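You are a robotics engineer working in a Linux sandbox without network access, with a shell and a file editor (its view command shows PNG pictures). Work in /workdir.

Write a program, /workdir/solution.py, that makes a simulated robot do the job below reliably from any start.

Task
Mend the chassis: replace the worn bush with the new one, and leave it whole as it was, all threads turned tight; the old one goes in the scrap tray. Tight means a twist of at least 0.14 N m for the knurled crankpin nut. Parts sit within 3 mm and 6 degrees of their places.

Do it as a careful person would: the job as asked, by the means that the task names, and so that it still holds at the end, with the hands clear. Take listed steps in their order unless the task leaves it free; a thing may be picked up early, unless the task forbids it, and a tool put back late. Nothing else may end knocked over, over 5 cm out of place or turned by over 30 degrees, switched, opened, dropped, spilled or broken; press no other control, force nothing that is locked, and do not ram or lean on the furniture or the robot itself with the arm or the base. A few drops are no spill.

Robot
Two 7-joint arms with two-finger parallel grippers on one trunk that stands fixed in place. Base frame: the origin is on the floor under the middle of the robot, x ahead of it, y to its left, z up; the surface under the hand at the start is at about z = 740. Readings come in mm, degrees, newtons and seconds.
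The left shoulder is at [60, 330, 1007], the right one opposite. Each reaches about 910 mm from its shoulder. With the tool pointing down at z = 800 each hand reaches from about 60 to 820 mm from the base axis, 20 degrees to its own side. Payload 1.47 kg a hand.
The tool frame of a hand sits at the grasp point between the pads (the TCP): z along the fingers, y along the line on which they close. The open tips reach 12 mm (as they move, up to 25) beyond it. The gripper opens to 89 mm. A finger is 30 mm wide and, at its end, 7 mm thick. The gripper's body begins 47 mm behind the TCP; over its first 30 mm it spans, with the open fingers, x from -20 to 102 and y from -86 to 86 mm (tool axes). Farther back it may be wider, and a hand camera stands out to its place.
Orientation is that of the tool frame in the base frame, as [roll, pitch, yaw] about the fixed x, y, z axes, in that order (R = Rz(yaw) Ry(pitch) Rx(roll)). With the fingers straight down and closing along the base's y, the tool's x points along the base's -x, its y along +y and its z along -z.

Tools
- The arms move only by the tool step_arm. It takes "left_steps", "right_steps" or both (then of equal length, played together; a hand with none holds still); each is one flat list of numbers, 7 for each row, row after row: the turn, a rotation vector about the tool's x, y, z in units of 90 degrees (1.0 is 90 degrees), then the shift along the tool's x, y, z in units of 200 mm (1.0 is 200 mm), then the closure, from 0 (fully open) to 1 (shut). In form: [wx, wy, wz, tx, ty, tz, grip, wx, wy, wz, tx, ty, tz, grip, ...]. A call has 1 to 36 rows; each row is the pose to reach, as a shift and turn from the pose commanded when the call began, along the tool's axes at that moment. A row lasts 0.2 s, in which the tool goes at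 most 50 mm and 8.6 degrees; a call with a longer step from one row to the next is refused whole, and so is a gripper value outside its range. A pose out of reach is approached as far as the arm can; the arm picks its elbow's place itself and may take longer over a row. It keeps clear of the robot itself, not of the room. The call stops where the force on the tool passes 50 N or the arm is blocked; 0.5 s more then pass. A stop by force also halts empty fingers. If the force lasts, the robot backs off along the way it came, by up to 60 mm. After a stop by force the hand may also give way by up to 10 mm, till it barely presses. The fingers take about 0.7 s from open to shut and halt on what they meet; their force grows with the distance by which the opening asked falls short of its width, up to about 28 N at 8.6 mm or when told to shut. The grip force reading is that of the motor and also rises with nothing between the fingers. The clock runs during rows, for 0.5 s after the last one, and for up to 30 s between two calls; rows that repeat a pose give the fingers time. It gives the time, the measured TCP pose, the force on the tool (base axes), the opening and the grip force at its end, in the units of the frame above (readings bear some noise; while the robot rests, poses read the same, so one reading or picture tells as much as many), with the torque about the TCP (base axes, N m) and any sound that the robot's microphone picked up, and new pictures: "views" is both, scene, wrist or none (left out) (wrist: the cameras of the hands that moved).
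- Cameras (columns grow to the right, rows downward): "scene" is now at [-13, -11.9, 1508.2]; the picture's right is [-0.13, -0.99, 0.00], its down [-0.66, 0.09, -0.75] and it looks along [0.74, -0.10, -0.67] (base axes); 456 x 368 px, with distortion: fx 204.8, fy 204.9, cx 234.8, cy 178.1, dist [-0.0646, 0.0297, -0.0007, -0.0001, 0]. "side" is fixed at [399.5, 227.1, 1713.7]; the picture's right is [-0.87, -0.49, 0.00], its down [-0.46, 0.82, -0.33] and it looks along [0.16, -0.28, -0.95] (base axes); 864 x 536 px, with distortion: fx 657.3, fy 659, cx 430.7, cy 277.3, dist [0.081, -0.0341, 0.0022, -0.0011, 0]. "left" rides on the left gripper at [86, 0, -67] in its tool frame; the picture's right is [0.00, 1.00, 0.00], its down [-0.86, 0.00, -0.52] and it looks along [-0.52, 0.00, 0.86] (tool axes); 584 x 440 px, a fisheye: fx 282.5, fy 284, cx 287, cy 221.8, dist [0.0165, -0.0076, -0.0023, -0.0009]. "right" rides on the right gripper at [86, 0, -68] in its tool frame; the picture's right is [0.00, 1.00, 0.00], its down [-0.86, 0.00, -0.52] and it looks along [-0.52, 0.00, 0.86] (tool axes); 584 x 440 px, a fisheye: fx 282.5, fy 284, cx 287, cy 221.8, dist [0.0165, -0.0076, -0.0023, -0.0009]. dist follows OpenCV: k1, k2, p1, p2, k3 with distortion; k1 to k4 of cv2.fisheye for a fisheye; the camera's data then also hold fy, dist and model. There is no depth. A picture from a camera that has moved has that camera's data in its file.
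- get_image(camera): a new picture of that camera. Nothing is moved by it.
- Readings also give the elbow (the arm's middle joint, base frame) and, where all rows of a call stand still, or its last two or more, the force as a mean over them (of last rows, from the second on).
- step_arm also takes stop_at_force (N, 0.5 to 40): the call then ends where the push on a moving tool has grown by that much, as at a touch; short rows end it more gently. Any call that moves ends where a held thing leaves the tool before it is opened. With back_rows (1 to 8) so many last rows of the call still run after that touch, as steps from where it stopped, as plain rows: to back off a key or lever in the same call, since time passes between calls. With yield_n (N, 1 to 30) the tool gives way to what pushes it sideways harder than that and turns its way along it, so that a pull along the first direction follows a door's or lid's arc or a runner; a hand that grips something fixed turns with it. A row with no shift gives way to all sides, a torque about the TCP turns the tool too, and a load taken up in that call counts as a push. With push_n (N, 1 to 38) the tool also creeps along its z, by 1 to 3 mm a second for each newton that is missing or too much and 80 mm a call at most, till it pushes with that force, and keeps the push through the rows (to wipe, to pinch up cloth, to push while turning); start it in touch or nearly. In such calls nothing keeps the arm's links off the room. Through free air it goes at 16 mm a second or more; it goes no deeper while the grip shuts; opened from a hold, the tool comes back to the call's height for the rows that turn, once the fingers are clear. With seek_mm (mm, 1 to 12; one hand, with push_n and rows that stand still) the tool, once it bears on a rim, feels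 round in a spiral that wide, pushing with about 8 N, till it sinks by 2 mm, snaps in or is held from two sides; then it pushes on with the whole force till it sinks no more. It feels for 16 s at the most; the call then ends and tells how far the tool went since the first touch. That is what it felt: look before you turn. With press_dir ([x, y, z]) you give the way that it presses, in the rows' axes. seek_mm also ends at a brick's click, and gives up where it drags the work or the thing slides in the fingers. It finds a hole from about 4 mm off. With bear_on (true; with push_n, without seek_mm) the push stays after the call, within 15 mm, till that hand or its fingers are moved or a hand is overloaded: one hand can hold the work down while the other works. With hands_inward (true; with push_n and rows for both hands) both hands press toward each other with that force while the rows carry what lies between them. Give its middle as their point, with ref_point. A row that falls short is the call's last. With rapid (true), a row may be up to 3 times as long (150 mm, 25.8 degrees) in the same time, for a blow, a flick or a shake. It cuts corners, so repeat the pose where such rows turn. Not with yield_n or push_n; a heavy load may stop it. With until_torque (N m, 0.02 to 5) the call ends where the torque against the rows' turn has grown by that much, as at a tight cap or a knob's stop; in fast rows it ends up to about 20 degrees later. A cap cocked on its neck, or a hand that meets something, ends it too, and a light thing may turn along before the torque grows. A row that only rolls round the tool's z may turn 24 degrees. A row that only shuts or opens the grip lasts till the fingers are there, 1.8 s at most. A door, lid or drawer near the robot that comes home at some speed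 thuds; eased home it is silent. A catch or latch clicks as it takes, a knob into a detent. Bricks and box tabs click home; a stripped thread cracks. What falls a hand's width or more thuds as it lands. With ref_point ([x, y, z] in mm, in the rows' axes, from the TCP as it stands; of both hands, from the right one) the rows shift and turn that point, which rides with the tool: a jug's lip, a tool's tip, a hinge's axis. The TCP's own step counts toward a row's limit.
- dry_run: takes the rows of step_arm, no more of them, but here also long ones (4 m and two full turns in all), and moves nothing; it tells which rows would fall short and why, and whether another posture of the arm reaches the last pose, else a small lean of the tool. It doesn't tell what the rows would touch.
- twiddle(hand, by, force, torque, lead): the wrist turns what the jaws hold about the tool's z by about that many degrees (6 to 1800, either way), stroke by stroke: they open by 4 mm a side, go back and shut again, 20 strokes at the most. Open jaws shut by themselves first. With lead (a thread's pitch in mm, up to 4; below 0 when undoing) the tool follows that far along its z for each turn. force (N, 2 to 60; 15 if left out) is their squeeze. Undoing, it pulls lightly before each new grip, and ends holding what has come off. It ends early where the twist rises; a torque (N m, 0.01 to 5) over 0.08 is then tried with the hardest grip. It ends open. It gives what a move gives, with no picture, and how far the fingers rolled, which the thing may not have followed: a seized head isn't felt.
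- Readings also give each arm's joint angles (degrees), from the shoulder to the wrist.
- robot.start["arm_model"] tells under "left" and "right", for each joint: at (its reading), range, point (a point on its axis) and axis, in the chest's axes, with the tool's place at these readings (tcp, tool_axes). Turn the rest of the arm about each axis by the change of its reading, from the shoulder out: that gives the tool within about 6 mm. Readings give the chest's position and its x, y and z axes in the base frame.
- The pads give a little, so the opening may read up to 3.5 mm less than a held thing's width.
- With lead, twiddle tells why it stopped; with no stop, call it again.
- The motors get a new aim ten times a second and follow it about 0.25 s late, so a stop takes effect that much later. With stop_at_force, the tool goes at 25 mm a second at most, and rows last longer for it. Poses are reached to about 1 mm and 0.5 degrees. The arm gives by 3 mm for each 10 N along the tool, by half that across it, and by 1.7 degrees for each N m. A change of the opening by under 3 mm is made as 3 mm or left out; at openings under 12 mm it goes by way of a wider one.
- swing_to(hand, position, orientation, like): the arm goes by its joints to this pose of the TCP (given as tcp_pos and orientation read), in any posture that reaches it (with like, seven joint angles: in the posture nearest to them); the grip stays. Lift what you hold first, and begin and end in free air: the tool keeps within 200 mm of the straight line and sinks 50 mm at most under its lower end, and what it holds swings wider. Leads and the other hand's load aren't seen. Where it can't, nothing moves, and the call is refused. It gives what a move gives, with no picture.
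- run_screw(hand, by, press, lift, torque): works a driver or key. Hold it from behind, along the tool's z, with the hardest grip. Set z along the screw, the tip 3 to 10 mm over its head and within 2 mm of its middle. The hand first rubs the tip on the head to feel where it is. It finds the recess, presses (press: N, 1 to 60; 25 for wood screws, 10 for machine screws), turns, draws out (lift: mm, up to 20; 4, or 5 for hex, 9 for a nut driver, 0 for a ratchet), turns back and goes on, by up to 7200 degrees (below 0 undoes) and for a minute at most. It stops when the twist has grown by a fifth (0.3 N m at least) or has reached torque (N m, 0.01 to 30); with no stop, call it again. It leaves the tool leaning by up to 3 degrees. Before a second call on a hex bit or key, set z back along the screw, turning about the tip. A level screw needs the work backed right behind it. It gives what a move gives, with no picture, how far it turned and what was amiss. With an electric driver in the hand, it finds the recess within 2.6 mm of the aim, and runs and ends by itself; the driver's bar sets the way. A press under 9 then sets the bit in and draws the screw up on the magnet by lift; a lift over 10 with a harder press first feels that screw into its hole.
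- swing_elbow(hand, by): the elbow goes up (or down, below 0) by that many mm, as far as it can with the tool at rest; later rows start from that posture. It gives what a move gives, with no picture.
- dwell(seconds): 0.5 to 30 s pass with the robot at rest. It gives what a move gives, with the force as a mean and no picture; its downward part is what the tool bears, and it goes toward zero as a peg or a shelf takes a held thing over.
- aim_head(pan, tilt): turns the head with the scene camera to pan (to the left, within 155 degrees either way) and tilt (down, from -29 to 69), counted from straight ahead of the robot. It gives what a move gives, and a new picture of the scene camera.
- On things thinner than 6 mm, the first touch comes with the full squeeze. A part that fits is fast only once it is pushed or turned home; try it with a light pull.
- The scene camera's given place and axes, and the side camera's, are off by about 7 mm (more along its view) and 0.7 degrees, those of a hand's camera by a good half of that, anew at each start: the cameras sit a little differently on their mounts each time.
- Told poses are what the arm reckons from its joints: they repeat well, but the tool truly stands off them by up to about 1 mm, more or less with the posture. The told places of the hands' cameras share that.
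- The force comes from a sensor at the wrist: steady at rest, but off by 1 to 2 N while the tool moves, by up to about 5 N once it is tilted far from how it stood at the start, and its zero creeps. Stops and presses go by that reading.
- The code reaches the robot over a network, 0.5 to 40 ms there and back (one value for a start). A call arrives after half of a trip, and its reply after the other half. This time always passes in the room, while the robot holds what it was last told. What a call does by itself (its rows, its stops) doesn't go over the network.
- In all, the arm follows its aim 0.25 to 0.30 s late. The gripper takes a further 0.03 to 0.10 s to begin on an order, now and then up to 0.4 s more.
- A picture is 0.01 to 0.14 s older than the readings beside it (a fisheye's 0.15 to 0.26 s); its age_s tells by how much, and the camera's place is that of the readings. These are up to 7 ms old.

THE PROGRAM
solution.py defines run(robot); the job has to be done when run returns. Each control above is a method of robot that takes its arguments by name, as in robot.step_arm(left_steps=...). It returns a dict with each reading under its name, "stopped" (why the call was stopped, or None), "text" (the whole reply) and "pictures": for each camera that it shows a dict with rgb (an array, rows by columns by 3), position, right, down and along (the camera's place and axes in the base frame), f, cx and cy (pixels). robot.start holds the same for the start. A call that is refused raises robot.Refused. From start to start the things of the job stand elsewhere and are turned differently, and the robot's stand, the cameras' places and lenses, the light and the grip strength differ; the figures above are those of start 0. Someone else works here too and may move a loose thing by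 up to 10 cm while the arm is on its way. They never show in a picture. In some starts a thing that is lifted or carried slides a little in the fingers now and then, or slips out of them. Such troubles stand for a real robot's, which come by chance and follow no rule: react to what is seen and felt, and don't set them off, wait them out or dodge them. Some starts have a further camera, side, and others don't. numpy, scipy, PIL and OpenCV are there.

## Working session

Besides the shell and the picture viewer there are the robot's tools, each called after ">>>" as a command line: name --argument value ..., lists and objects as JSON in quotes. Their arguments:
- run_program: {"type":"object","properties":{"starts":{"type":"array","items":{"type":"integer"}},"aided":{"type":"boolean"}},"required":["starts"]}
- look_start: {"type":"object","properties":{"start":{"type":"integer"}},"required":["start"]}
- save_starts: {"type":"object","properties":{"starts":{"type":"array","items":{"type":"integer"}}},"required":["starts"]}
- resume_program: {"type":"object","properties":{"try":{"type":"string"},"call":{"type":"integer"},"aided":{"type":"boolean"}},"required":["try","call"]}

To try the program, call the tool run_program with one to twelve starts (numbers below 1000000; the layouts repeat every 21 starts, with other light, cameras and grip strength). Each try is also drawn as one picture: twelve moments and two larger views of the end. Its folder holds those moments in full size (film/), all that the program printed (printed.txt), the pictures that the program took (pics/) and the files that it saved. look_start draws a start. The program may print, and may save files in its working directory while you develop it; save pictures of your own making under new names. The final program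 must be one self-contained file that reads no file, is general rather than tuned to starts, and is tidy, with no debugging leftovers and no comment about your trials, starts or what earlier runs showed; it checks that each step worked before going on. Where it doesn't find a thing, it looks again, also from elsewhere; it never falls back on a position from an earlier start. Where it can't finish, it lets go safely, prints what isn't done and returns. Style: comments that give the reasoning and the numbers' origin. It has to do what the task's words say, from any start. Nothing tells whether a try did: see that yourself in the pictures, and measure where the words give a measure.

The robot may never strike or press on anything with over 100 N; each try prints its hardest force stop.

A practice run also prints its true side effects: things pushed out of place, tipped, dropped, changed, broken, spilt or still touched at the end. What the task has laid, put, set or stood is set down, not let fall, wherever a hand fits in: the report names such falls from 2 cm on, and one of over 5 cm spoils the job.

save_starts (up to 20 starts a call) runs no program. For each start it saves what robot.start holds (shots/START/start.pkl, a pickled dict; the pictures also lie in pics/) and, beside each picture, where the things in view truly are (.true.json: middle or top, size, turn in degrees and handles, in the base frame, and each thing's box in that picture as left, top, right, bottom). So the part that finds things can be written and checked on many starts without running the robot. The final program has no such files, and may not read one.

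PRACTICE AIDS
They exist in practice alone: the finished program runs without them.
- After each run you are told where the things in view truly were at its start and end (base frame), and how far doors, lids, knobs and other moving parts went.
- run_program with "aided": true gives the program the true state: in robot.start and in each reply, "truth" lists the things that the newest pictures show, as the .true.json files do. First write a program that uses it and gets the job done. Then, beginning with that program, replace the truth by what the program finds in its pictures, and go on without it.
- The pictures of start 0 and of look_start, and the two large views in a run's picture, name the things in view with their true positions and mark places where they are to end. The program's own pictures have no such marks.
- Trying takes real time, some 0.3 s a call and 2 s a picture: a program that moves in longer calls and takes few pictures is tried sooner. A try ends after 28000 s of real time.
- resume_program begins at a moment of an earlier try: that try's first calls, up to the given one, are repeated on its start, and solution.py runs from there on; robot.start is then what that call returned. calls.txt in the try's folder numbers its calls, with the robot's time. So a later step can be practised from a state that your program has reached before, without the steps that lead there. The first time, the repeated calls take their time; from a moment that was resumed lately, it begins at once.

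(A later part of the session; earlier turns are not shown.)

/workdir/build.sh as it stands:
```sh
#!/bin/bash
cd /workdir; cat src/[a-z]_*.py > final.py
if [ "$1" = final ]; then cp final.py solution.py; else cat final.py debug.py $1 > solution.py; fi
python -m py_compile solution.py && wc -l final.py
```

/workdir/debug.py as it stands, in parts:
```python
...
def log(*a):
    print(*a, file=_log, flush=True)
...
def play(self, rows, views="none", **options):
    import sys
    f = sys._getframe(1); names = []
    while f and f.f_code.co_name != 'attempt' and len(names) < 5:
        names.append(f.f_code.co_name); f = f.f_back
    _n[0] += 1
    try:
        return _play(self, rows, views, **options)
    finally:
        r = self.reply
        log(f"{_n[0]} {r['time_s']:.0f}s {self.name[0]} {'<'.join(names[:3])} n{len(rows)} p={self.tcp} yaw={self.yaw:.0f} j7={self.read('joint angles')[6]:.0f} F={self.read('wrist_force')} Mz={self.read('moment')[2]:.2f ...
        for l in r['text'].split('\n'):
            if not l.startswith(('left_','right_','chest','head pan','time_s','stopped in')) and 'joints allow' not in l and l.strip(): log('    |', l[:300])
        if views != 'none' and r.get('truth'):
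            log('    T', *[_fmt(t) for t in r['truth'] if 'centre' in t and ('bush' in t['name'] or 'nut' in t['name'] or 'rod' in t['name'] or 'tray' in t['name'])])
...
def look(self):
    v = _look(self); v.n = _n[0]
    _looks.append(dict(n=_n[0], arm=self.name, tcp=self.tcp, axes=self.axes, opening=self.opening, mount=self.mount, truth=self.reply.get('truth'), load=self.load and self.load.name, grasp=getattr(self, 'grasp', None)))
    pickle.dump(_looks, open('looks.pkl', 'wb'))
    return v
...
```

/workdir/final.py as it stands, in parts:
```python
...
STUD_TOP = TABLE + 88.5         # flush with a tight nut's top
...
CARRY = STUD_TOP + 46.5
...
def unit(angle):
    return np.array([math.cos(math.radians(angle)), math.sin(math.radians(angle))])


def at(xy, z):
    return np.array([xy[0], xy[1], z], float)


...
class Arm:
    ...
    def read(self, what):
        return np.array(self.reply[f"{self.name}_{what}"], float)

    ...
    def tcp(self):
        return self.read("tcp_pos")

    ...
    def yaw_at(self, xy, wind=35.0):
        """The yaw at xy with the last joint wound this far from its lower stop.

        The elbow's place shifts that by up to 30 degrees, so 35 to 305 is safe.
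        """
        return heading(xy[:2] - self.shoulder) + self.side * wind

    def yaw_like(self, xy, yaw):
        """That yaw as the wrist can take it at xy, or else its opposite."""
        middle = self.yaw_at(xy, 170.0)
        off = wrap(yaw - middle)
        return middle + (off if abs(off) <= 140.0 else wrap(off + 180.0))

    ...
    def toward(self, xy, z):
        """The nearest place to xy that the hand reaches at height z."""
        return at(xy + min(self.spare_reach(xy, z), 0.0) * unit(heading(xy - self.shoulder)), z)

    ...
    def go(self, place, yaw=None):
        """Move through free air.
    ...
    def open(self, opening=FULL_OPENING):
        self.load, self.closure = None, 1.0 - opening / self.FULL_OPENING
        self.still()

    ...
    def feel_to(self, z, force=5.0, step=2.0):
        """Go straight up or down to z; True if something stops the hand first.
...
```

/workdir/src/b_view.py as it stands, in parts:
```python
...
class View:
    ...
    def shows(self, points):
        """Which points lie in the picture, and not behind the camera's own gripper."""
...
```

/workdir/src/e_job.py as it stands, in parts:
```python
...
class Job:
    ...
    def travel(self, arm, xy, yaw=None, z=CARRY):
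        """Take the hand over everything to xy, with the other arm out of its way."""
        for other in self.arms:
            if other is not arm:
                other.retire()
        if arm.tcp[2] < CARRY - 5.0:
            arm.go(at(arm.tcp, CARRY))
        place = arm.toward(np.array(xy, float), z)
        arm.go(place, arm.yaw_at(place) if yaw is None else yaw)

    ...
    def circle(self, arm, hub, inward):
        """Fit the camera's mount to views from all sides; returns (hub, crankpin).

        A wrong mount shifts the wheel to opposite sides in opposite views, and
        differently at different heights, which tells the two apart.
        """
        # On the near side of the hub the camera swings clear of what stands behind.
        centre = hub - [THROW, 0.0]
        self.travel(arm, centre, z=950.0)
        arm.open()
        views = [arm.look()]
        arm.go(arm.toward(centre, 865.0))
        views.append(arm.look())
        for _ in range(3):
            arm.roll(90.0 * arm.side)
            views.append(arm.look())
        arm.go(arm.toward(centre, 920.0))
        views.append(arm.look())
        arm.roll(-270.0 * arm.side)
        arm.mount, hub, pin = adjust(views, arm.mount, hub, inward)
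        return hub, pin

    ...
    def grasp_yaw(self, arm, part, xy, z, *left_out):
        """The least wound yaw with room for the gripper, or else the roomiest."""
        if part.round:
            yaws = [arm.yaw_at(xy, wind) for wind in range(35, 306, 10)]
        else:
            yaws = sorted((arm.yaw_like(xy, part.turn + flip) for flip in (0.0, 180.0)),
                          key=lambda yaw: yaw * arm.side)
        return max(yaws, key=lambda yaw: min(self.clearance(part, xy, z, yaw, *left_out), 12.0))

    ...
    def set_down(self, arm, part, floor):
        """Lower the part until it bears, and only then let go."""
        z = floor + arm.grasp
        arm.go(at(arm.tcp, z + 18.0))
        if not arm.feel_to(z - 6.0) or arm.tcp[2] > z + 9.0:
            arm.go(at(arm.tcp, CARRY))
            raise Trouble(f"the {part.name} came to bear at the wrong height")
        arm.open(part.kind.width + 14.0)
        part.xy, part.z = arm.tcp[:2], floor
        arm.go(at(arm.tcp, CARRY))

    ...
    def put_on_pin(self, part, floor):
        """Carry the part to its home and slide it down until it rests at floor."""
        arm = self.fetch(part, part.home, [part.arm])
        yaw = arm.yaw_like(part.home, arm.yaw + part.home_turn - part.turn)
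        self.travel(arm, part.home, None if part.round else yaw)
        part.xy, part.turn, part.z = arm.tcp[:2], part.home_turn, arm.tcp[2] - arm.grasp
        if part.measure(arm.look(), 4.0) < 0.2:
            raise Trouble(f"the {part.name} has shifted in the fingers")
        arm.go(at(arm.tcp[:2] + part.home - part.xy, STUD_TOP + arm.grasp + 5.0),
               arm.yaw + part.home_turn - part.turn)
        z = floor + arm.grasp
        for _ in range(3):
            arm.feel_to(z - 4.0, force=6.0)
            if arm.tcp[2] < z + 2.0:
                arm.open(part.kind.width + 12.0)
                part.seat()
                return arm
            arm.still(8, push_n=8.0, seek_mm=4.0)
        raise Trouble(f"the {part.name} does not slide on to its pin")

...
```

View /workdir/runs/011_start0/film.png

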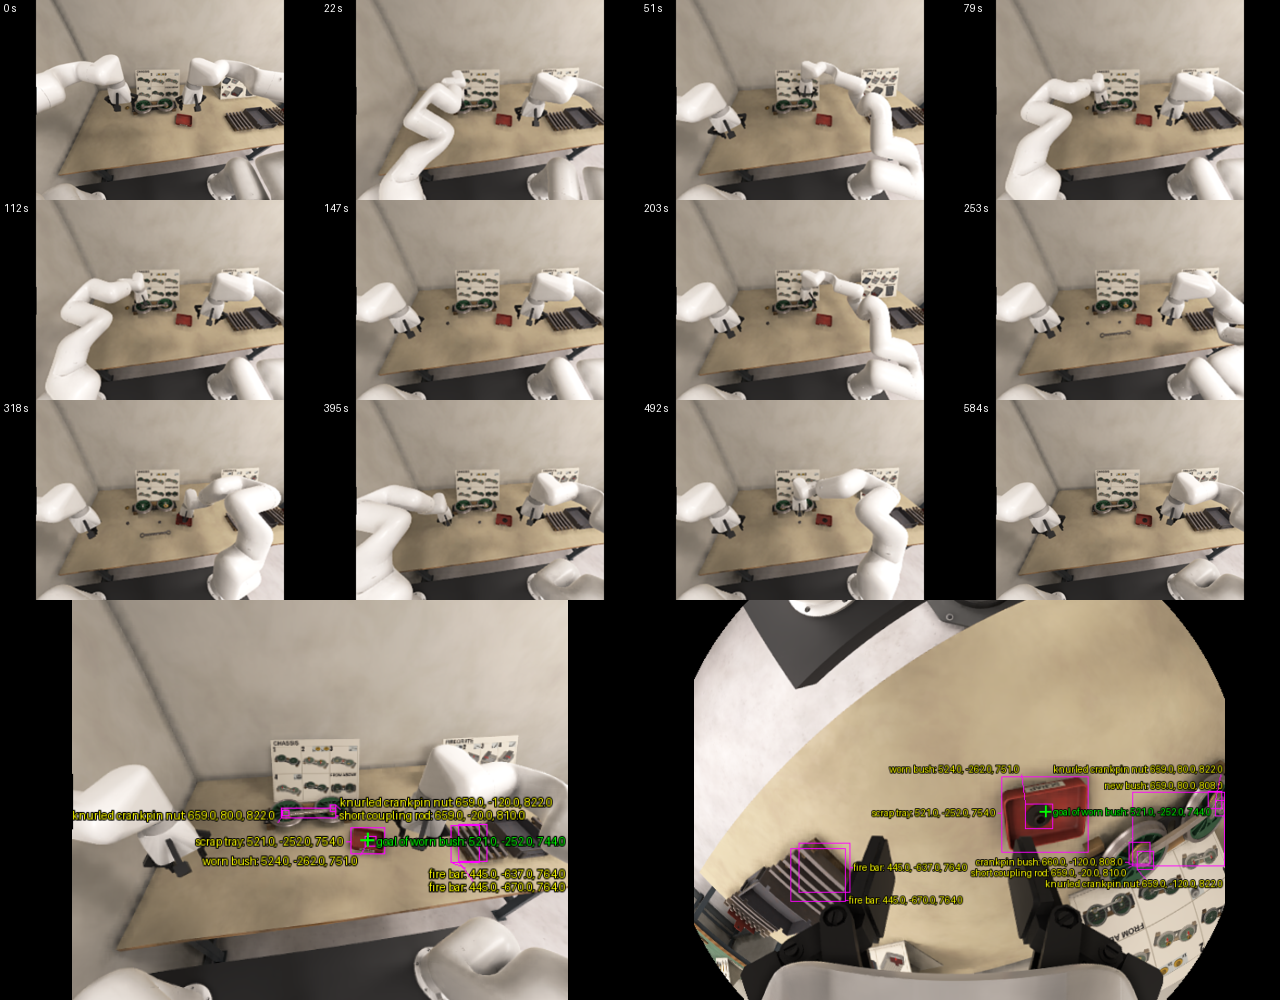

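```bash
cd /workdir && cat > lg.sh <<'E'
#!/bin/bash
# lg.sh try from to : compact log
awk -v a=$2 -v b=$3 '/^[0-9]+ /{n=$1} n>=a&&n<=b' runs/$1/log.txt | sed -E 's/stopped in row ([0-9]+) \([a-z]+ hand\): /STOP\1 /; s/the force on the tool changed.*/force/; s/ j7=[-0-9]+//; s/ g=[0-9.]+//; s/\[ +/[/g; s/ +/ /g' | cut -c1-${4:-200}
E
chmod +x lg.sh; ./lg.sh 011_start0 199 278 | grep -v "^ T\|regrip"; grep "circle \|measure\|height_on\|match" runs/011_start9/log.txt | grep -v "^[0-9]"; grep tighten runs/011_start9/log.txt | grep -o "Mz=[-0-9.]*" | tr '\n' ' '
```

```text
199 400s l go<put_on_pin<fit_nut n1 p=[658.2 80.2 862.1] yaw=12 F=[-0.9 0.2 -0.3] Mz=0.00 w=26.0 
200 403s l feel_to<put_on_pin<fit_nut n9 p=[659. 79.6 850.7] yaw=12 F=[-0.6 0.4 0.6] Mz=-0.01 w=26.0 STOP8 force
201 404s l feel_to<put_on_pin<fit_nut n3 p=[658.9 79.6 850.7] yaw=12 F=[0.2 0.5 4.1] Mz=0.00 w=26.0 
202 405s l still<open<put_on_pin n1 p=[658.9 79.6 850.6] yaw=12 F=[-0.7 0.6 0.6] Mz=0.00 w=37.5 
203 406s l go<fit_nut<<lambda> n1 p=[657.6 80.1 847.5] yaw=12 F=[-0.4 0.2 0.1] Mz=-0.01 w=37.5 
205 414s l roll<stroke<fit_nut n14 p=[657.4 79.9 845.5] yaw=4 F=[-0.6 0.1 -0.1] Mz=0.01 w=25.7 
207 422s l roll<stroke<fit_nut n14 p=[658.2 79.7 845. ] yaw=3 F=[0.4 1.1 0.6] Mz=-0.01 w=26.0 
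209 430s l roll<stroke<fit_nut n14 p=[657.9 79.9 843.9] yaw=3 F=[-0.2 0.8 0. ] Mz=0.01 w=26.0 
211 438s l roll<stroke<fit_nut n14 p=[657.8 79.9 842.9] yaw=3 F=[0.7 0.6 0.5] Mz=0.02 w=26.0 
213 447s l roll<stroke<fit_nut n14 p=[657.7 79.7 841.7] yaw=3 F=[-0.2 0.9 0.5] Mz=0.00 w=25.7 
215 455s l roll<stroke<fit_nut n14 p=[658.1 79.7 840.5] yaw=3 F=[2.5 0.4 0. ] Mz=0.02 w=26.0 
216 456s l still<open<fit_nut n1 p=[657.5 79.6 840.2] yaw=4 F=[-0.8 0.1 0.3] Mz=0.00 w=35.6 
217 456s l go<fit_nut<<lambda> n1 p=[658.1 79.7 843.1] yaw=4 F=[-0.7 0.3 0.3] Mz=0.00 w=35.6 
219 464s l roll<stroke<fit_nut n14 p=[658.4 79.5 842.8] yaw=96 F=[-0.6 0.3 -0.1] Mz=-0.13 w=26.0 STOP12 the torque grew by the amount asked; the commanded pose is 
220 465s l still<open<tighten n1 p=[658.4 79.5 842.7] yaw=96 F=[-0.9 0.4 -0.1] Mz=-0.01 w=35.6 
221 467s l roll<tighten<fit_nut n7 p=[659.2 79.5 842.9] yaw=220 F=[-0.9 0.1 0.3] Mz=0.00 w=35.6 
222 468s l still<shut<tighten n1 p=[658.9 79.8 842.8] yaw=220 F=[-2.1 1.3 0.3] Mz=0.01 w=25.7 
223 469s l roll<tighten<fit_nut n3 p=[658.9 79.8 842.8] yaw=217 F=[-1. 0.4 0.2] Mz=0.17 w=25.7 
224 470s l roll<tighten<fit_nut n3 p=[658.9 79.8 842.8] yaw=213 F=[-0.7 0.2 -0.1] Mz=0.16 w=25.7 
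225 472s l roll<tighten<fit_nut n3 p=[658.9 79.8 842.8] yaw=209 F=[-0.6 -0.2 0. ] Mz=0.19 w=25.7 
226 473s l roll<tighten<fit_nut n3 p=[659.1 79.9 842.8] yaw=205 F=[-0.5 -0.1 0. ] Mz=0.19 w=25.7 
227 474s l roll<tighten<fit_nut n3 p=[659. 79.8 842.8] yaw=201 F=[-0.2 -0.2 0. ] Mz=0.21 w=25.7 
228 475s l roll<tighten<fit_nut n3 p=[659.1 79.9 842.8] yaw=197 F=[-0.6 -0.4 -0.4] Mz=0.23 w=26.0 
229 476s l still<open<fit_nut n1 p=[659.1 79.9 842.7] yaw=196 F=[-0.9 0.1 -0.2] Mz=0.00 w=37.5 
230 477s l go<travel<check_seated n1 p=[658.7 79.1 875.4] yaw=196 F=[-0.7 0.1 0.3] Mz=0.01 w=37.5 
231 482s l go<travel<check_seated n24 p=[657.8 79.7 874.6] yaw=12 F=[-1. -0.3 0.2] Mz=-0.01 w=37.5 
232 483s l still<open<check_seated n1 p=[657.8 79.8 874.4] yaw=12 F=[-0.7 0. 0.2] Mz=-0.01 w=59.5 
233 484s l still<look<look n1 p=[657.8 79.8 874.4] yaw=12 F=[-1.1 -0.1 0.2] Mz=-0.01 w=59.5 
 height_on_pin left nut h=-0.1 score=0.31
234 488s l go<retire<travel n11 p=[340.8 309.6 1000.9] yaw=31 F=[-0.8 0.1 0. ] Mz=-0.01 w=59.5 
235 490s r go<travel<take n9 p=[531.1 -53.2 874.7] yaw=-5 F=[0.4 -0.4 0.1] Mz=-0.01 w=59.5 
236 491s r still<open<take n1 p=[531.4 -53.3 874.9] yaw=-5 F=[0.4 -0.4 0.2] Mz=-0.01 w=39.7 
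237 492s r still<look<look n1 p=[531.3 -53.4 874.9] yaw=-5 F=[0.3 -0.3 0.1] Mz=-0.01 w=39.7 
 match right nut share=0.96 [530.3 -49.8] 0
238 493s r go<take<fetch n2 p=[531.1 -49.7 802.4] yaw=-4 F=[0.6 -0.5 0.3] Mz=0.00 w=39.7 
239 494s r still<look<look n1 p=[531.1 -49.7 802.7] yaw=-4 F=[0.5 -0.4 0.3] Mz=0.01 w=39.7 
 measure right nut score=0.38 [529.77, -50.16] z=740.0 turn=0.00
240 495s r go<take<fetch n1 p=[529.8 -50.6 802.6] yaw=-4 F=[0.3 -0.3 0.2] Mz=0.01 w=39.7 
241 498s r feel_to<take<fetch n10 p=[529. -49.8 766.8] yaw=-4 F=[0.1 -0.5 0.1] Mz=0.00 w=39.7 
242 499s r still<shut<take n1 p=[528.9 -49.9 766.7] yaw=-4 F=[0.1 -0.4 0.4] Mz=0.00 w=26.0 
243 500s r go<lift<fetch n3 p=[529.1 -50.5 874.8] yaw=-4 F=[0.5 -0.4 0.2] Mz=0.00 w=26.0 
244 501s r go<travel<put_on_pin n4 p=[658.8 -119.1 875.4] yaw=-15 F=[0.4 0. -0.2] Mz=0.01 w=26.0 
245 502s r still<look<look n1 p=[658.6 -120.5 874.7] yaw=-16 F=[0.1 0. -0.2] Mz=0.00 w=26.0 
 measure right nut score=0.37 [659.78, -120.79] z=848.7 turn=0.00
246 503s r go<put_on_pin<fit_nut n1 p=[658. -118.9 860.9] yaw=-16 F=[0. -0.4 0. ] Mz=-0.01 w=26.0 
247 506s r feel_to<put_on_pin<fit_nut n9 p=[657.9 -119.5 850.2] yaw=-16 F=[0.2 -0.9 0.2] Mz=-0.01 w=26.0 STOP9 force
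248 507s r feel_to<put_on_pin<fit_nut n3 p=[657.9 -119.5 850.2] yaw=-16 F=[-2.2 -1.7 4.9] Mz=-0.01 w=26.0 
249 508s r still<open<put_on_pin n1 p=[657.9 -119.5 850.2] yaw=-16 F=[0.3 -0.6 0.1] Mz=0.00 w=37.5 
250 509s r go<fit_nut<<lambda> n1 p=[659. -119.7 846.8] yaw=-16 F=[0.5 -0.5 0.2] Mz=0.00 w=37.5 
252 514s r roll<stroke<fit_nut n14 p=[658.8 -120.2 845.3] yaw=-323 F=[-1.5 -3.1 0.3] Mz=0.02 w=26.0 
254 522s r roll<stroke<fit_nut n14 p=[658.9 -120.3 844.3] yaw=-345 F=[-0.1 -2.1 0.2] Mz=0.01 w=25.7 
256 530s r roll<stroke<fit_nut n14 p=[658.6 -120.2 842.8] yaw=-346 F=[-0.3 -3.4 0. ] Mz=0.02 w=26.0 
258 540s r roll<stroke<fit_nut n14 p=[659.2 -120.2 842.5] yaw=-346 F=[0.1 -0.7 2.7] Mz=0.00 w=26.0 
260 548s r roll<stroke<fit_nut n14 p=[658.9 -120.2 841.3] yaw=-346 F=[-0.1 -1.8 -0.1] Mz=0.01 w=26.0 
261 549s r still<open<fit_nut n1 p=[659. -120.1 841.4] yaw=-346 F=[0.2 -0.4 -0.1] Mz=-0.01 w=36.0 
262 550s r go<fit_nut<<lambda> n1 p=[658.9 -120.4 843.2] yaw=-346 F=[0.1 -0.6 -0.3] Mz=-0.01 w=36.0 
264 558s r roll<stroke<fit_nut n14 p=[658.9 -120.2 842.2] yaw=-347 F=[-0.4 -2.8 2.5] Mz=-0.01 w=25.7 
266 565s r roll<stroke<fit_nut n14 p=[658.9 -119.8 841.3] yaw=-253 F=[1. -0.9 0.7] Mz=-0.18 w=25.7 STOP12 the torque grew by the amount asked; the commanded pose is
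267 566s r still<open<tighten n1 p=[658.8 -120.8 841.4] yaw=-253 F=[0.4 -0.6 -0.2] Mz=0.00 w=36.0 
268 568s r roll<tighten<fit_nut n7 p=[658.8 -120.1 840.9] yaw=-132 F=[0.4 -0.5 0. ] Mz=-0.01 w=36.0 
269 569s r still<shut<tighten n1 p=[658.8 -120.2 841. ] yaw=-131 F=[0.1 -0.8 0.1] Mz=0.01 w=26.0 
270 570s r roll<tighten<fit_nut n3 p=[658.8 -120.2 840.9] yaw=-135 F=[0.5 -0.9 -0.2] Mz=0.21 w=26.0 
271 572s r roll<tighten<fit_nut n3 p=[658.8 -120.2 840.9] yaw=-139 F=[0.2 -0.7 -0.2] Mz=0.18 w=26.0 
272 573s r roll<tighten<fit_nut n3 p=[658.8 -120.2 840.9] yaw=-143 F=[0.3 -0.9 -0.1] Mz=0.24 w=26.0 
273 574s r still<open<fit_nut n1 p=[658.8 -120.2 840.9] yaw=-143 F=[0.3 -0.4 -0.1] Mz=0.00 w=38.1 
274 575s r go<travel<check_seated n1 p=[658.9 -120.7 875.4] yaw=-143 F=[0.3 -0.3 -0.3] Mz=-0.02 w=38.1 
275 578s r go<travel<check_seated n16 p=[659.3 -119.9 875.2] yaw=-16 F=[0.3 -0.6 0. ] Mz=-0.01 w=38.1 
276 579s r still<open<check_seated n1 p=[659.4 -119.8 875.2] yaw=-16 F=[0.2 -0.5 0.2] Mz=0.00 w=60.1 
277 580s r still<look<look n1 p=[659.4 -119.8 875.2] yaw=-16 F=[0.2 -0.5 0.1] Mz=0.00 w=60.1 
 height_on_pin right nut h=0.9 score=0.32
278 584s r go<retire<<lambda> n10 p=[339.9 -309.8 1000.9] yaw=-31 F=[0.3 -0.7 -0.3] Mz=0.00 w=60.1 
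!!! The chassis is mended.
    match wheels share=0.67 [692.  80.] 88
    match new bush share=0.96 [595. 140.] 0
    match scrap tray share=0.80 [ 630.  -252.5] -90
    circle left pin=[659.06, 179.5] hub=[695.1 178.9] mount=[-1.85, -0.23, 1.22, -0.44, -0.06, 0.15]
    circle right pin=[659.0, -19.62] hub=[695.2 -19.9] mount=[2.34, -2.6, -0.06, -0.31, -0.43, -0.08]
    match new bush share=0.97 [595.  142.5] 0
    match scrap tray share=0.67 [ 625. -250.] -92
    match new bush share=0.98 [600. 135.] 0
    measure rod score=0.52 [658.67, 79.49] z=805.0 turn=89.25
    match new bush share=0.99 [597.5 135. ] 0
    match scrap tray share=0.63 [ 647.5 -237.5] -110
    match rod share=0.53 [490.2  84.1] 91
    match left nut share=0.60 [543.  305.6] 0
    match right nut share=0.85 [ 528.2 -117.6] 0
    match worn bush share=0.93 [387.2 148.1] 0
    measure worn bush score=0.48 [390.67, 148.81] z=740.0 turn=0.00
    match scrap tray share=0.97 [ 637.5 -242.5] -92
    match scrap tray share=0.93 [ 637.5 -242.5] -90
    match new bush share=0.95 [597.5 140. ] 0
    measure new bush score=0.52 [601.23, 141.51] z=740.0 turn=0.00
    measure new bush score=0.43 [659.54, 179.8] z=843.1 turn=0.00
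    height_on_pin new bush h=-0.5 score=0.53
    match rod share=0.84 [490.2  89.1] 89
    measure rod score=0.48 [490.2, 89.9] z=740.0 turn=88.32
    measure rod score=0.47 [659.2, 79.96] z=847.9 turn=88.98
    height_on_pin rod h=-1.2 score=0.52
    match left nut share=0.97 [550.5 310.6] 0
    measure left nut score=0.34 [549.97, 310.07] z=740.0 turn=0.00
    measure left nut score=0.33 [658.89, 178.59] z=847.9 turn=0.00
    height_on_pin left nut h=-1.0 score=0.33
    match right nut share=0.98 [ 530.7 -110.1] 0
    measure right nut score=0.37 [529.99, -110.1] z=740.0 turn=0.00
    measure right nut score=0.31 [660.1, -19.71] z=848.0 turn=0.00
    height_on_pin right nut h=-1.0 score=0.29
Mz=0.00 Mz=0.00 Mz=0.01 Mz=0.21 Mz=0.18 Mz=0.23 Mz=0.24 Mz=0.01 Mz=0.00 Mz=0.02 Mz=0.19 Mz=0.20 Mz=0.26 
```

```bash
cd /workdir && python - <<'E'
s=open('src/e_job.py').read()
s=s.replace('''        self.travel(arm, centre, z=950.0)
        arm.open()
        views = [arm.look()]
        arm.go(arm.toward(centre, 865.0))
''','''        self.travel(arm, centre + 80.0 * unit(inward), z=950.0)
        arm.open()
        views = [arm.look()]
        self.travel(arm, centre, z=865.0)
''')
s=s.replace('''        arm.go(arm.toward(centre, 920.0))
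''','''        arm.go(arm.toward(centre - [50.0, 0.0], 920.0))
''')
s=s.replace('''        if arm.tcp[2] < CARRY - 5.0:
            arm.go(at(arm.tcp, CARRY))
        place = arm.toward''','''        if arm.tcp[2] < CARRY - 15.0:
            arm.go(at(arm.tcp, CARRY))
        place = arm.toward''')
s=s.replace('''        """The least wound yaw with room for the gripper, or else the roomiest."""
        if part.round:
            yaws = [arm.yaw_at(xy, wind) for wind in range(35, 306, 10)]
        else:
            yaws = sorted((arm.yaw_like(xy, part.turn + flip) for flip in (0.0, 180.0)),
                          key=lambda yaw: yaw * arm.side)
''','''        """The yaw with room for the gripper that has the camera most toward the robot."""
        if part.round:
            yaws = sorted((arm.yaw_at(xy, wind) for wind in range(35, 306, 10)),
                          key=lambda yaw: abs(yaw - arm.yaw) if arm.load else yaw * arm.side)
        else:
            yaws = sorted((arm.yaw_like(xy, part.turn + flip) for flip in (0.0, 180.0)),
                          key=lambda yaw: yaw * arm.side)
        if part.on_pin:
            return yaws[0]
''')
s=s.replace('''        arm.go(at(arm.tcp[:2] + part.home - part.xy, STUD_TOP + arm.grasp + 5.0),
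               arm.yaw + part.home_turn - part.turn)
''','''        # The pads hold the rod square to the tool, more truly than a picture shows.
        arm.go(at(arm.tcp[:2] + part.home - part.xy, STUD_TOP + arm.grasp + 5.0),
               None if part.round else arm.yaw_like(part.home, part.home_turn + 180.0 * round((yaw - part.home_turn) / 180.0)))
''')
s=s.replace("arm.feel_to(z - 4.0, force=6.0)","arm.feel_to(z - 8.0, force=6.0)").replace("arm.feel_to(z - 6.0) or","arm.feel_to(z - 8.0) or")
open('src/e_job.py','w').write(s)
s=open('debug.py').read()
s=s.replace("(r['stopped'] or '')[:90]","(r['stopped'] or '')[:190]")
open('debug.py','w').write(s)
E
./build.sh
```

```text
1049 final.py
```

>>> run_program --starts '[2,3,5,13,17,18]' --aided true

```text
start 2: the program ran to its end; ended at 570 s after 282 calls; force stops 0; side effects: none; picture: runs/012_start2/film.png
truly, at the start (base frame, mm): new bush middle [699.0, 380.0, 747.0], turned -86.0 degrees; crankpin bush middle [609.0, 30.0, 808.0], turned -90.0 degrees; short coupling rod middle [609.0, 130.0, 810.0], turned -90.0 degrees; knurled crankpin nut middle [609.0, 230.0, 822.0], turned -90.0 degrees; knurled crankpin nut middle [609.0, 30.0, 822.0], turned -90.0 degrees; worn bush middle [609.0, 230.0, 808.0], turned -90.0 degrees; tray top [625.0, -203.0, 744.0], turned -89.0 degrees; scrap tray middle [625.0, -203.0, 754.0], turned -89.0 degrees
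truly, at the end (base frame, mm): new bush middle [609.0, 230.0, 808.0], turned -101.0 degrees; crankpin bush middle [609.0, 30.0, 808.0], turned -90.0 degrees; short coupling rod middle [609.0, 131.0, 810.0], turned -90.0 degrees; knurled crankpin nut middle [609.0, 230.0, 822.0], turned -83.0 degrees; knurled crankpin nut middle [609.0, 30.0, 822.0], turned -103.0 degrees; worn bush middle [627.0, -214.0, 751.0], turned -141.0 degrees; tray top [625.0, -203.0, 744.0], turned -89.0 degrees; fire bar middle [395.0, -487.0, 764.0], turned 0.0 degrees; fire bar middle [395.0, -520.0, 764.0], turned 0.0 degrees; fire bar middle [395.0, -553.0, 764.0], turned 0.0 degrees; fire bar middle [395.0, -586.0, 764.0], turned 0.0 degrees; fire bar middle [395.0, -619.0, 764.0], turned 0.0 degrees; scrap tray middle [625.0, -203.0, 754.0], turned -89.0 degrees
[282] The chassis is mended.
calls 282 real 851

start 3: the program ran to its end; ended at 320 s after 158 calls; force stops 0; side effects: none; picture: runs/012_start3/film.png
truly, at the start (base frame, mm): new bush middle [484.0, 102.0, 747.0], turned 62.0 degrees; crankpin bush middle [659.0, -170.0, 808.0], turned -90.0 degrees; short coupling rod middle [659.0, -70.0, 810.0], turned -90.0 degrees; knurled crankpin nut middle [659.0, 30.0, 822.0], turned -90.0 degrees; knurled crankpin nut middle [659.0, -170.0, 822.0], turned -90.0 degrees; worn bush middle [659.0, 30.0, 808.0], turned -90.0 degrees; tray top [561.0, -23.0, 744.0], turned 87.0 degrees; scrap tray middle [561.0, -23.0, 754.0], turned 87.0 degrees
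truly, at the end (base frame, mm): new bush middle [484.0, 102.0, 747.0], turned 62.0 degrees; crankpin bush middle [659.0, -170.0, 808.0], turned -90.0 degrees; short coupling rod middle [411.0, -92.0, 745.0], turned -89.0 degrees; knurled crankpin nut middle [549.0, 192.0, 746.0], turned -72.0 degrees; knurled crankpin nut middle [550.0, -291.0, 746.0], turned -21.0 degrees; worn bush middle [659.0, 30.0, 808.0], turned -89.0 degrees; tray top [561.0, -23.0, 744.0], turned 87.0 degrees; scrap tray middle [561.0, -23.0, 754.0], turned 87.0 degrees; chassis leaflet middle [886.0, 50.0, 873.0], turned -95.0 degrees
ose is now the measured one.
[23] Trouble: the left hand fell short of [ 340.  310. 1000.]: stopped in row 10 (left hand): the arm was blocked; the commanded pose is now the measured one.
[132] Trouble: the left hand fell short of [ 340.  310. 1000.]: stopped in row 7 (left hand): the arm was blocked (forearm on something outside); the commanded pose is now the measured one.
[136] Trouble: the left hand fell short of [ 340.  310. 1000.]: stopped in row 7 (left hand): the arm was blocked (forearm on something outside); the commanded pose is now the measured one.
[140] Trouble: the left hand fell short of [ 340.  310. 1000.]: stopped in row 7 (left hand): the arm was blocked (forearm on something outside); the commanded pose is now the measured one.
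[144] Trouble: the left hand fell short of [ 340.  310. 1000.]: stopped in row 8 (left hand): the arm was blocked (forearm on something outside); the commanded pose is now the measured one.
[148] Trouble: the left hand fell short of [ 340.  310. 1000.]: stopped in row 8 (left hand): the arm was blocked (forearm on something outside); the commanded pose is now the measured one.
[152] Trouble: the left hand fell short of [ 340.  310. 1000.]: stopped in row 7 (left hand): the arm was blocked (forearm on something outside); the commanded pose is now the measured one.
[153] Trouble: the left hand fell short of [ 340.  310. 1000.]: stopped in row 2 (left hand): the arm was blocked; the commanded pose is now the measured one.
[154] Trouble: the left hand fell short of [ 340.  310. 1000.]: stopped in row 2 (left hand): the arm was blocked; the commanded pose is now the measured one.
[155] Trouble: the left hand fell short of [ 340.  310. 1000.]: stopped in row 2 (left hand): the arm was blocked (forearm on something outside); the commanded pose is now the measured one.
[156] Trouble: the left hand fell short of [ 340.  310. 1000.]: stopped in row 2 (left hand): the arm was blocked; the commanded pose is now the measured one.
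[157] Trouble: the left hand fell short of [ 340.  310. 1000.]: stopped in row 2 (left hand): the arm was blocked; the commanded pose is now the measured one.
[158] Trouble: the left hand fell short of [ 340.  310. 1000.]: stopped in row 2 (left hand): the arm was blocked; the commanded pose is now the measured one.
[158] Not done: picking out the worn bush, putting the worn bush in the tray, fitting the new bush, fitting the rod, tightening the left nut, tightening the right nut.
calls 158 real 402

start 5: the program ran to its end; ended at 178 s after 104 calls; force stops 0; side effects: none; picture: runs/012_start5/film.png
truly, at the start (base frame, mm): new bush middle [488.0, 258.0, 747.0], turned 28.0 degrees; crankpin bush middle [609.0, -170.0, 808.0], turned -90.0 degrees; short coupling rod middle [609.0, -70.0, 810.0], turned -90.0 degrees; knurled crankpin nut middle [609.0, 30.0, 822.0], turned -90.0 degrees; knurled crankpin nut middle [609.0, -170.0, 822.0], turned -90.0 degrees; worn bush middle [609.0, 30.0, 808.0], turned -90.0 degrees; tray top [521.0, -371.0, 744.0], turned -65.0 degrees; scrap tray middle [521.0, -371.0, 754.0], turned -65.0 degrees
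truly, at the end (base frame, mm): new bush middle [488.0, 258.0, 747.0], turned 28.0 degrees; crankpin bush middle [609.0, -170.0, 808.0], turned -90.0 degrees; short coupling rod middle [609.0, -70.0, 810.0], turned -90.0 degrees; knurled crankpin nut middle [609.0, 30.0, 822.0], turned -90.0 degrees; knurled crankpin nut middle [609.0, -170.0, 822.0], turned -90.0 degrees; worn bush middle [609.0, 30.0, 808.0], turned -90.0 degrees; tray top [521.0, -371.0, 744.0], turned -65.0 degrees; scrap tray middle [521.0, -371.0, 754.0], turned -65.0 degrees; fire bar middle [395.0, -687.0, 764.0], turned 0.0 degrees
[25] Trouble: the left hand fell short of [ 340.  310. 1000.]: stopped in row 10 (left hand): the arm was blocked; the commanded pose is now the measured one.
[40] Trouble: the left hand fell short of [ 340.  310. 1000.]: stopped in row 10 (left hand): the arm was blocked; the commanded pose is now the measured one.
[55] Trouble: the left hand fell short of [ 340.  310. 1000.]: stopped in row 10 (left hand): the arm was blocked; the commanded pose is now the measured one.
[70] Trouble: the left hand fell short of [ 340.  310. 1000.]: stopped in row 10 (left hand): the arm was blocked; the commanded pose is now the measured one.
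[85] Trouble: the left hand fell short of [ 340.  310. 1000.]: stopped in row 10 (left hand): the arm was blocked (forearm on something outside); the commanded pose is now the measured one.
[100] Trouble: the left hand fell short of [ 340.  310. 1000.]: stopped in row 10 (left hand): the arm was blocked; the commanded pose is now the measured one.
[101] Trouble: the left hand fell short of [ 340.  310. 1000.]: stopped in row 2 (left hand): the arm was blocked; the commanded pose is now the measured one.
[102] Trouble: the left hand fell short of [ 340.  310. 1000.]: stopped in row 2 (left hand): the arm was blocked; the commanded pose is now the measured one.
[103] Trouble: the left hand fell short of [ 340.  310. 1000.]: stopped in row 1 (left hand): the arm was blocked; the commanded pose is now the measured one.
[104] Not done: measuring the chassis, taking off the left nut, taking off the right nut, taking off the rod, picking out the worn bush, putting the worn bush in the tray, fitting the new bush, fitting the rod, tightening the left nut, tightening the right nut.
calls 104 real 258

start 13: the program ran to its end; ended at 291 s after 137 calls; force stops 0; side effects: none; picture: runs/012_start13/film.png
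truly, at the start (base frame, mm): new bush middle [707.0, 363.0, 747.0], turned 107.0 degrees; crankpin bush middle [659.0, -70.0, 808.0], turned -90.0 degrees; short coupling rod middle [659.0, 30.0, 810.0], turned -90.0 degrees; knurled crankpin nut middle [659.0, 130.0, 822.0], turned -90.0 degrees; knurled crankpin nut middle [659.0, -70.0, 822.0], turned -90.0 degrees; worn bush middle [659.0, 130.0, 808.0], turned -90.0 degrees; tray top [647.0, -264.0, 744.0], turned -74.0 degrees; fire bar middle [445.0, -653.0, 764.0], turned 0.0 degrees; fire bar middle [445.0, -620.0, 764.0], turned 0.0 degrees; fire bar middle [445.0, -686.0, 764.0], turned 0.0 degrees; fire bar middle [445.0, -587.0, 764.0], turned 0.0 degrees; fire bar middle [445.0, -719.0, 764.0], turned 0.0 degrees; ashpan middle [452.0, -855.0, 765.0], turned -90.0 degrees
truly, at the end (base frame, mm): new bush middle [707.0, 363.0, 747.0], turned 107.0 degrees; crankpin bush middle [659.0, -70.0, 808.0], turned -90.0 degrees; short coupling rod middle [510.0, 50.0, 745.0], turned -91.0 degrees; knurled crankpin nut middle [551.0, 271.0, 746.0], turned -69.0 degrees; knurled crankpin nut middle [532.0, -150.0, 746.0], turned -31.0 degrees; worn bush middle [659.0, 130.0, 808.0], turned -90.0 degrees; tray top [647.0, -264.0, 744.0], turned -74.0 degrees; chassis leaflet middle [903.0, -5.0, 873.0], turned -98.0 degrees; fire bar middle [445.0, -587.0, 764.0], turned 0.0 degrees; scrap tray middle [647.0, -264.0, 754.0], turned -74.0 degrees; fire bar middle [445.0, -620.0, 764.0], turned 0.0 degrees; fire bar middle [445.0, -653.0, 764.0], turned 0.0 degrees
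[114] Trouble: the left hand fell short of [ 340.  310. 1000.]: stopped in row 10 (left hand): the arm was blocked (forearm on something outside); the commanded pose is now the measured one.
[118] Trouble: the left hand fell short of [ 340.  310. 1000.]: stopped in row 10 (left hand): the arm was blocked (forearm on something outside); the commanded pose is now the measured one.
[122] Trouble: the left hand fell short of [ 340.  310. 1000.]: stopped in row 10 (left hand): the arm was blocked (forearm on something outside); the commanded pose is now the measured one.
[126] Trouble: the left hand fell short of [ 340.  310. 1000.]: stopped in row 10 (left hand): the arm was blocked (forearm on something outside); the commanded pose is now the measured one.
[130] Trouble: the left hand fell short of [ 340.  310. 1000.]: stopped in row 10 (left hand): the arm was blocked (forearm on something outside); the commanded pose is now the measured one.
[131] Trouble: the left hand fell short of [659. 130. 875.]: out of reach.
[132] Trouble: a move was refused: -0.04735062006764368 is not a number from 0 to 1.
[133] Trouble: a move was refused: -0.04735062006764368 is not a number from 0 to 1.
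[134] Trouble: a move was refused: -0.04735062006764368 is not a number from 0 to 1.
[135] Trouble: a move was refused: -0.04735062006764368 is not a number from 0 to 1.
[136] Trouble: a move was refused: -0.04735062006764368 is not a number from 0 to 1.
[137] Trouble: a move was refused: -0.04735062006764368 is not a number from 0 to 1.
[137] Not done: picking out the worn bush, putting the worn bush in the tray, fitting the new bush, fitting the rod, tightening the left nut, tightening the right nut.
calls 137 real 380

start 17: the program ran to its end; ended at 312 s after 150 calls; force stops 0; side effects: none; picture: runs/012_start17/film.png
truly, at the start (base frame, mm): new bush middle [664.0, 380.0, 747.0], turned -138.0 degrees; crankpin bush middle [659.0, 30.0, 808.0], turned -90.0 degrees; short coupling rod middle [659.0, 130.0, 810.0], turned -90.0 degrees; knurled crankpin nut middle [659.0, 230.0, 822.0], turned -90.0 degrees; knurled crankpin nut middle [659.0, 30.0, 822.0], turned -90.0 degrees; worn bush middle [659.0, 230.0, 808.0], turned -90.0 degrees; tray top [530.0, -180.0, 744.0], turned -91.0 degrees; scrap tray middle [530.0, -180.0, 754.0], turned -91.0 degrees
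truly, at the end (base frame, mm): new bush middle [664.0, 380.0, 747.0], turned -138.0 degrees; crankpin bush middle [659.0, 30.0, 808.0], turned -90.0 degrees; short coupling rod middle [490.0, 190.0, 745.0], turned -90.0 degrees; knurled crankpin nut middle [550.0, 369.0, 746.0], turned -65.0 degrees; knurled crankpin nut middle [530.0, -10.0, 746.0], turned -86.0 degrees; worn bush middle [390.0, 229.0, 747.0], turned -87.0 degrees; tray top [530.0, -180.0, 744.0], turned -91.0 degrees; fire bar middle [445.0, -487.0, 764.0], turned 0.0 degrees; fire bar middle [445.0, -520.0, 764.0], turned 0.0 degrees; scrap tray middle [530.0, -180.0, 754.0], turned -91.0 degrees; fire bar middle [445.0, -553.0, 764.0], turned 0.0 degrees; fire bar middle [445.0, -586.0, 764.0], turned 0.0 degrees; fire bar middle [445.0, -619.0, 764.0], turned 0.0 degrees
[144] Trouble: the right hand fell short of [390. 229. 875.]: out of reach.
[145] Trouble: the right hand fell short of [390. 229. 875.]: out of reach.
[146] Trouble: the right hand fell short of [390. 229. 875.]: out of reach.
[147] Trouble: the right hand fell short of [390. 229. 875.]: out of reach.
[148] Trouble: the right hand fell short of [390. 229. 875.]: out of reach.
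[149] Trouble: the right hand fell short of [390. 229. 875.]: out of reach.
[150] Not done: putting the worn bush in the tray, fitting the new bush, fitting the rod, tightening the left nut, tightening the right nut.
calls 150 real 411

start 18: the program ran to its end; ended at 241 s after 111 calls; force stops 0; side effects: cw nut is still touched; picture: runs/012_start18/film.png
truly, at the start (base frame, mm): new bush middle [539.0, 335.0, 747.0], turned 25.0 degrees; crankpin bush middle [659.0, 30.0, 808.0], turned -90.0 degrees; short coupling rod middle [659.0, 130.0, 810.0], turned -90.0 degrees; knurled crankpin nut middle [659.0, 230.0, 822.0], turned -90.0 degrees; knurled crankpin nut middle [659.0, 30.0, 822.0], turned -90.0 degrees; worn bush middle [659.0, 230.0, 808.0], turned -90.0 degrees; tray top [714.0, -222.0, 744.0], turned -52.0 degrees; scrap tray middle [714.0, -222.0, 754.0], turned -52.0 degrees; fire bar middle [445.0, -487.0, 764.0], turned 0.0 degrees
truly, at the end (base frame, mm): new bush middle [539.0, 335.0, 747.0], turned 25.0 degrees; crankpin bush middle [659.0, 30.0, 808.0], turned -90.0 degrees; short coupling rod middle [659.0, 130.0, 810.0], turned -90.0 degrees; knurled crankpin nut middle [529.0, 209.0, 746.0], turned -17.0 degrees; knurled crankpin nut middle [566.0, -65.0, 855.0], turned -38.0 degrees; worn bush middle [659.0, 230.0, 808.0], turned -90.0 degrees; tray top [714.0, -222.0, 744.0], turned -52.0 degrees; scrap tray middle [714.0, -222.0, 754.0], turned -52.0 degrees; fire bar middle [445.0, -487.0, 764.0], turned 0.0 degrees; fire bar middle [445.0, -520.0, 764.0], turned 0.0 degrees; fire bar middle [445.0, -553.0, 764.0], turned 0.0 degrees; fire bar middle [445.0, -586.0, 764.0], turned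 0.0 degrees; fire bar middle [445.0, -619.0, 764.0], turned 0.0 degrees; chassis leaflet middle [877.0, 214.0, 873.0], turned -89.0 degrees
[100] Trouble: the left hand fell short of [550. -90. 875.]: out of reach.
[101] Trouble: the left hand fell short of [550. -90. 875.]: out of reach.
[102] Trouble: the left hand fell short of [550. -90. 875.]: out of reach.
[103] Trouble: the left hand fell short of [550. -90. 875.]: out of reach.
[104] Trouble: the left hand fell short of [550. -90. 875.]: out of reach.
[105] Trouble: the left hand fell short of [550. -90. 875.]: out of reach.
[106] Trouble: the left hand fell short of [550. -90. 875.]: out of reach.
[107] Trouble: the left hand fell short of [550. -90. 875.]: out of reach.
[108] Trouble: the left hand fell short of [550. -90. 875.]: out of reach.
[109] Trouble: the left hand fell short of [550. -90. 875.]: out of reach.
[110] Trouble: the left hand fell short of [550. -90. 875.]: out of reach.
[111] Trouble: the left hand fell short of [550. -90. 875.]: out of reach.
[111] Not done: taking off the right nut, taking off the rod, picking out the worn bush, putting the worn bush in the tray, fitting the new bush, fitting the rod, tightening the left nut, tightening the right nut.
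calls 111 real 317
```

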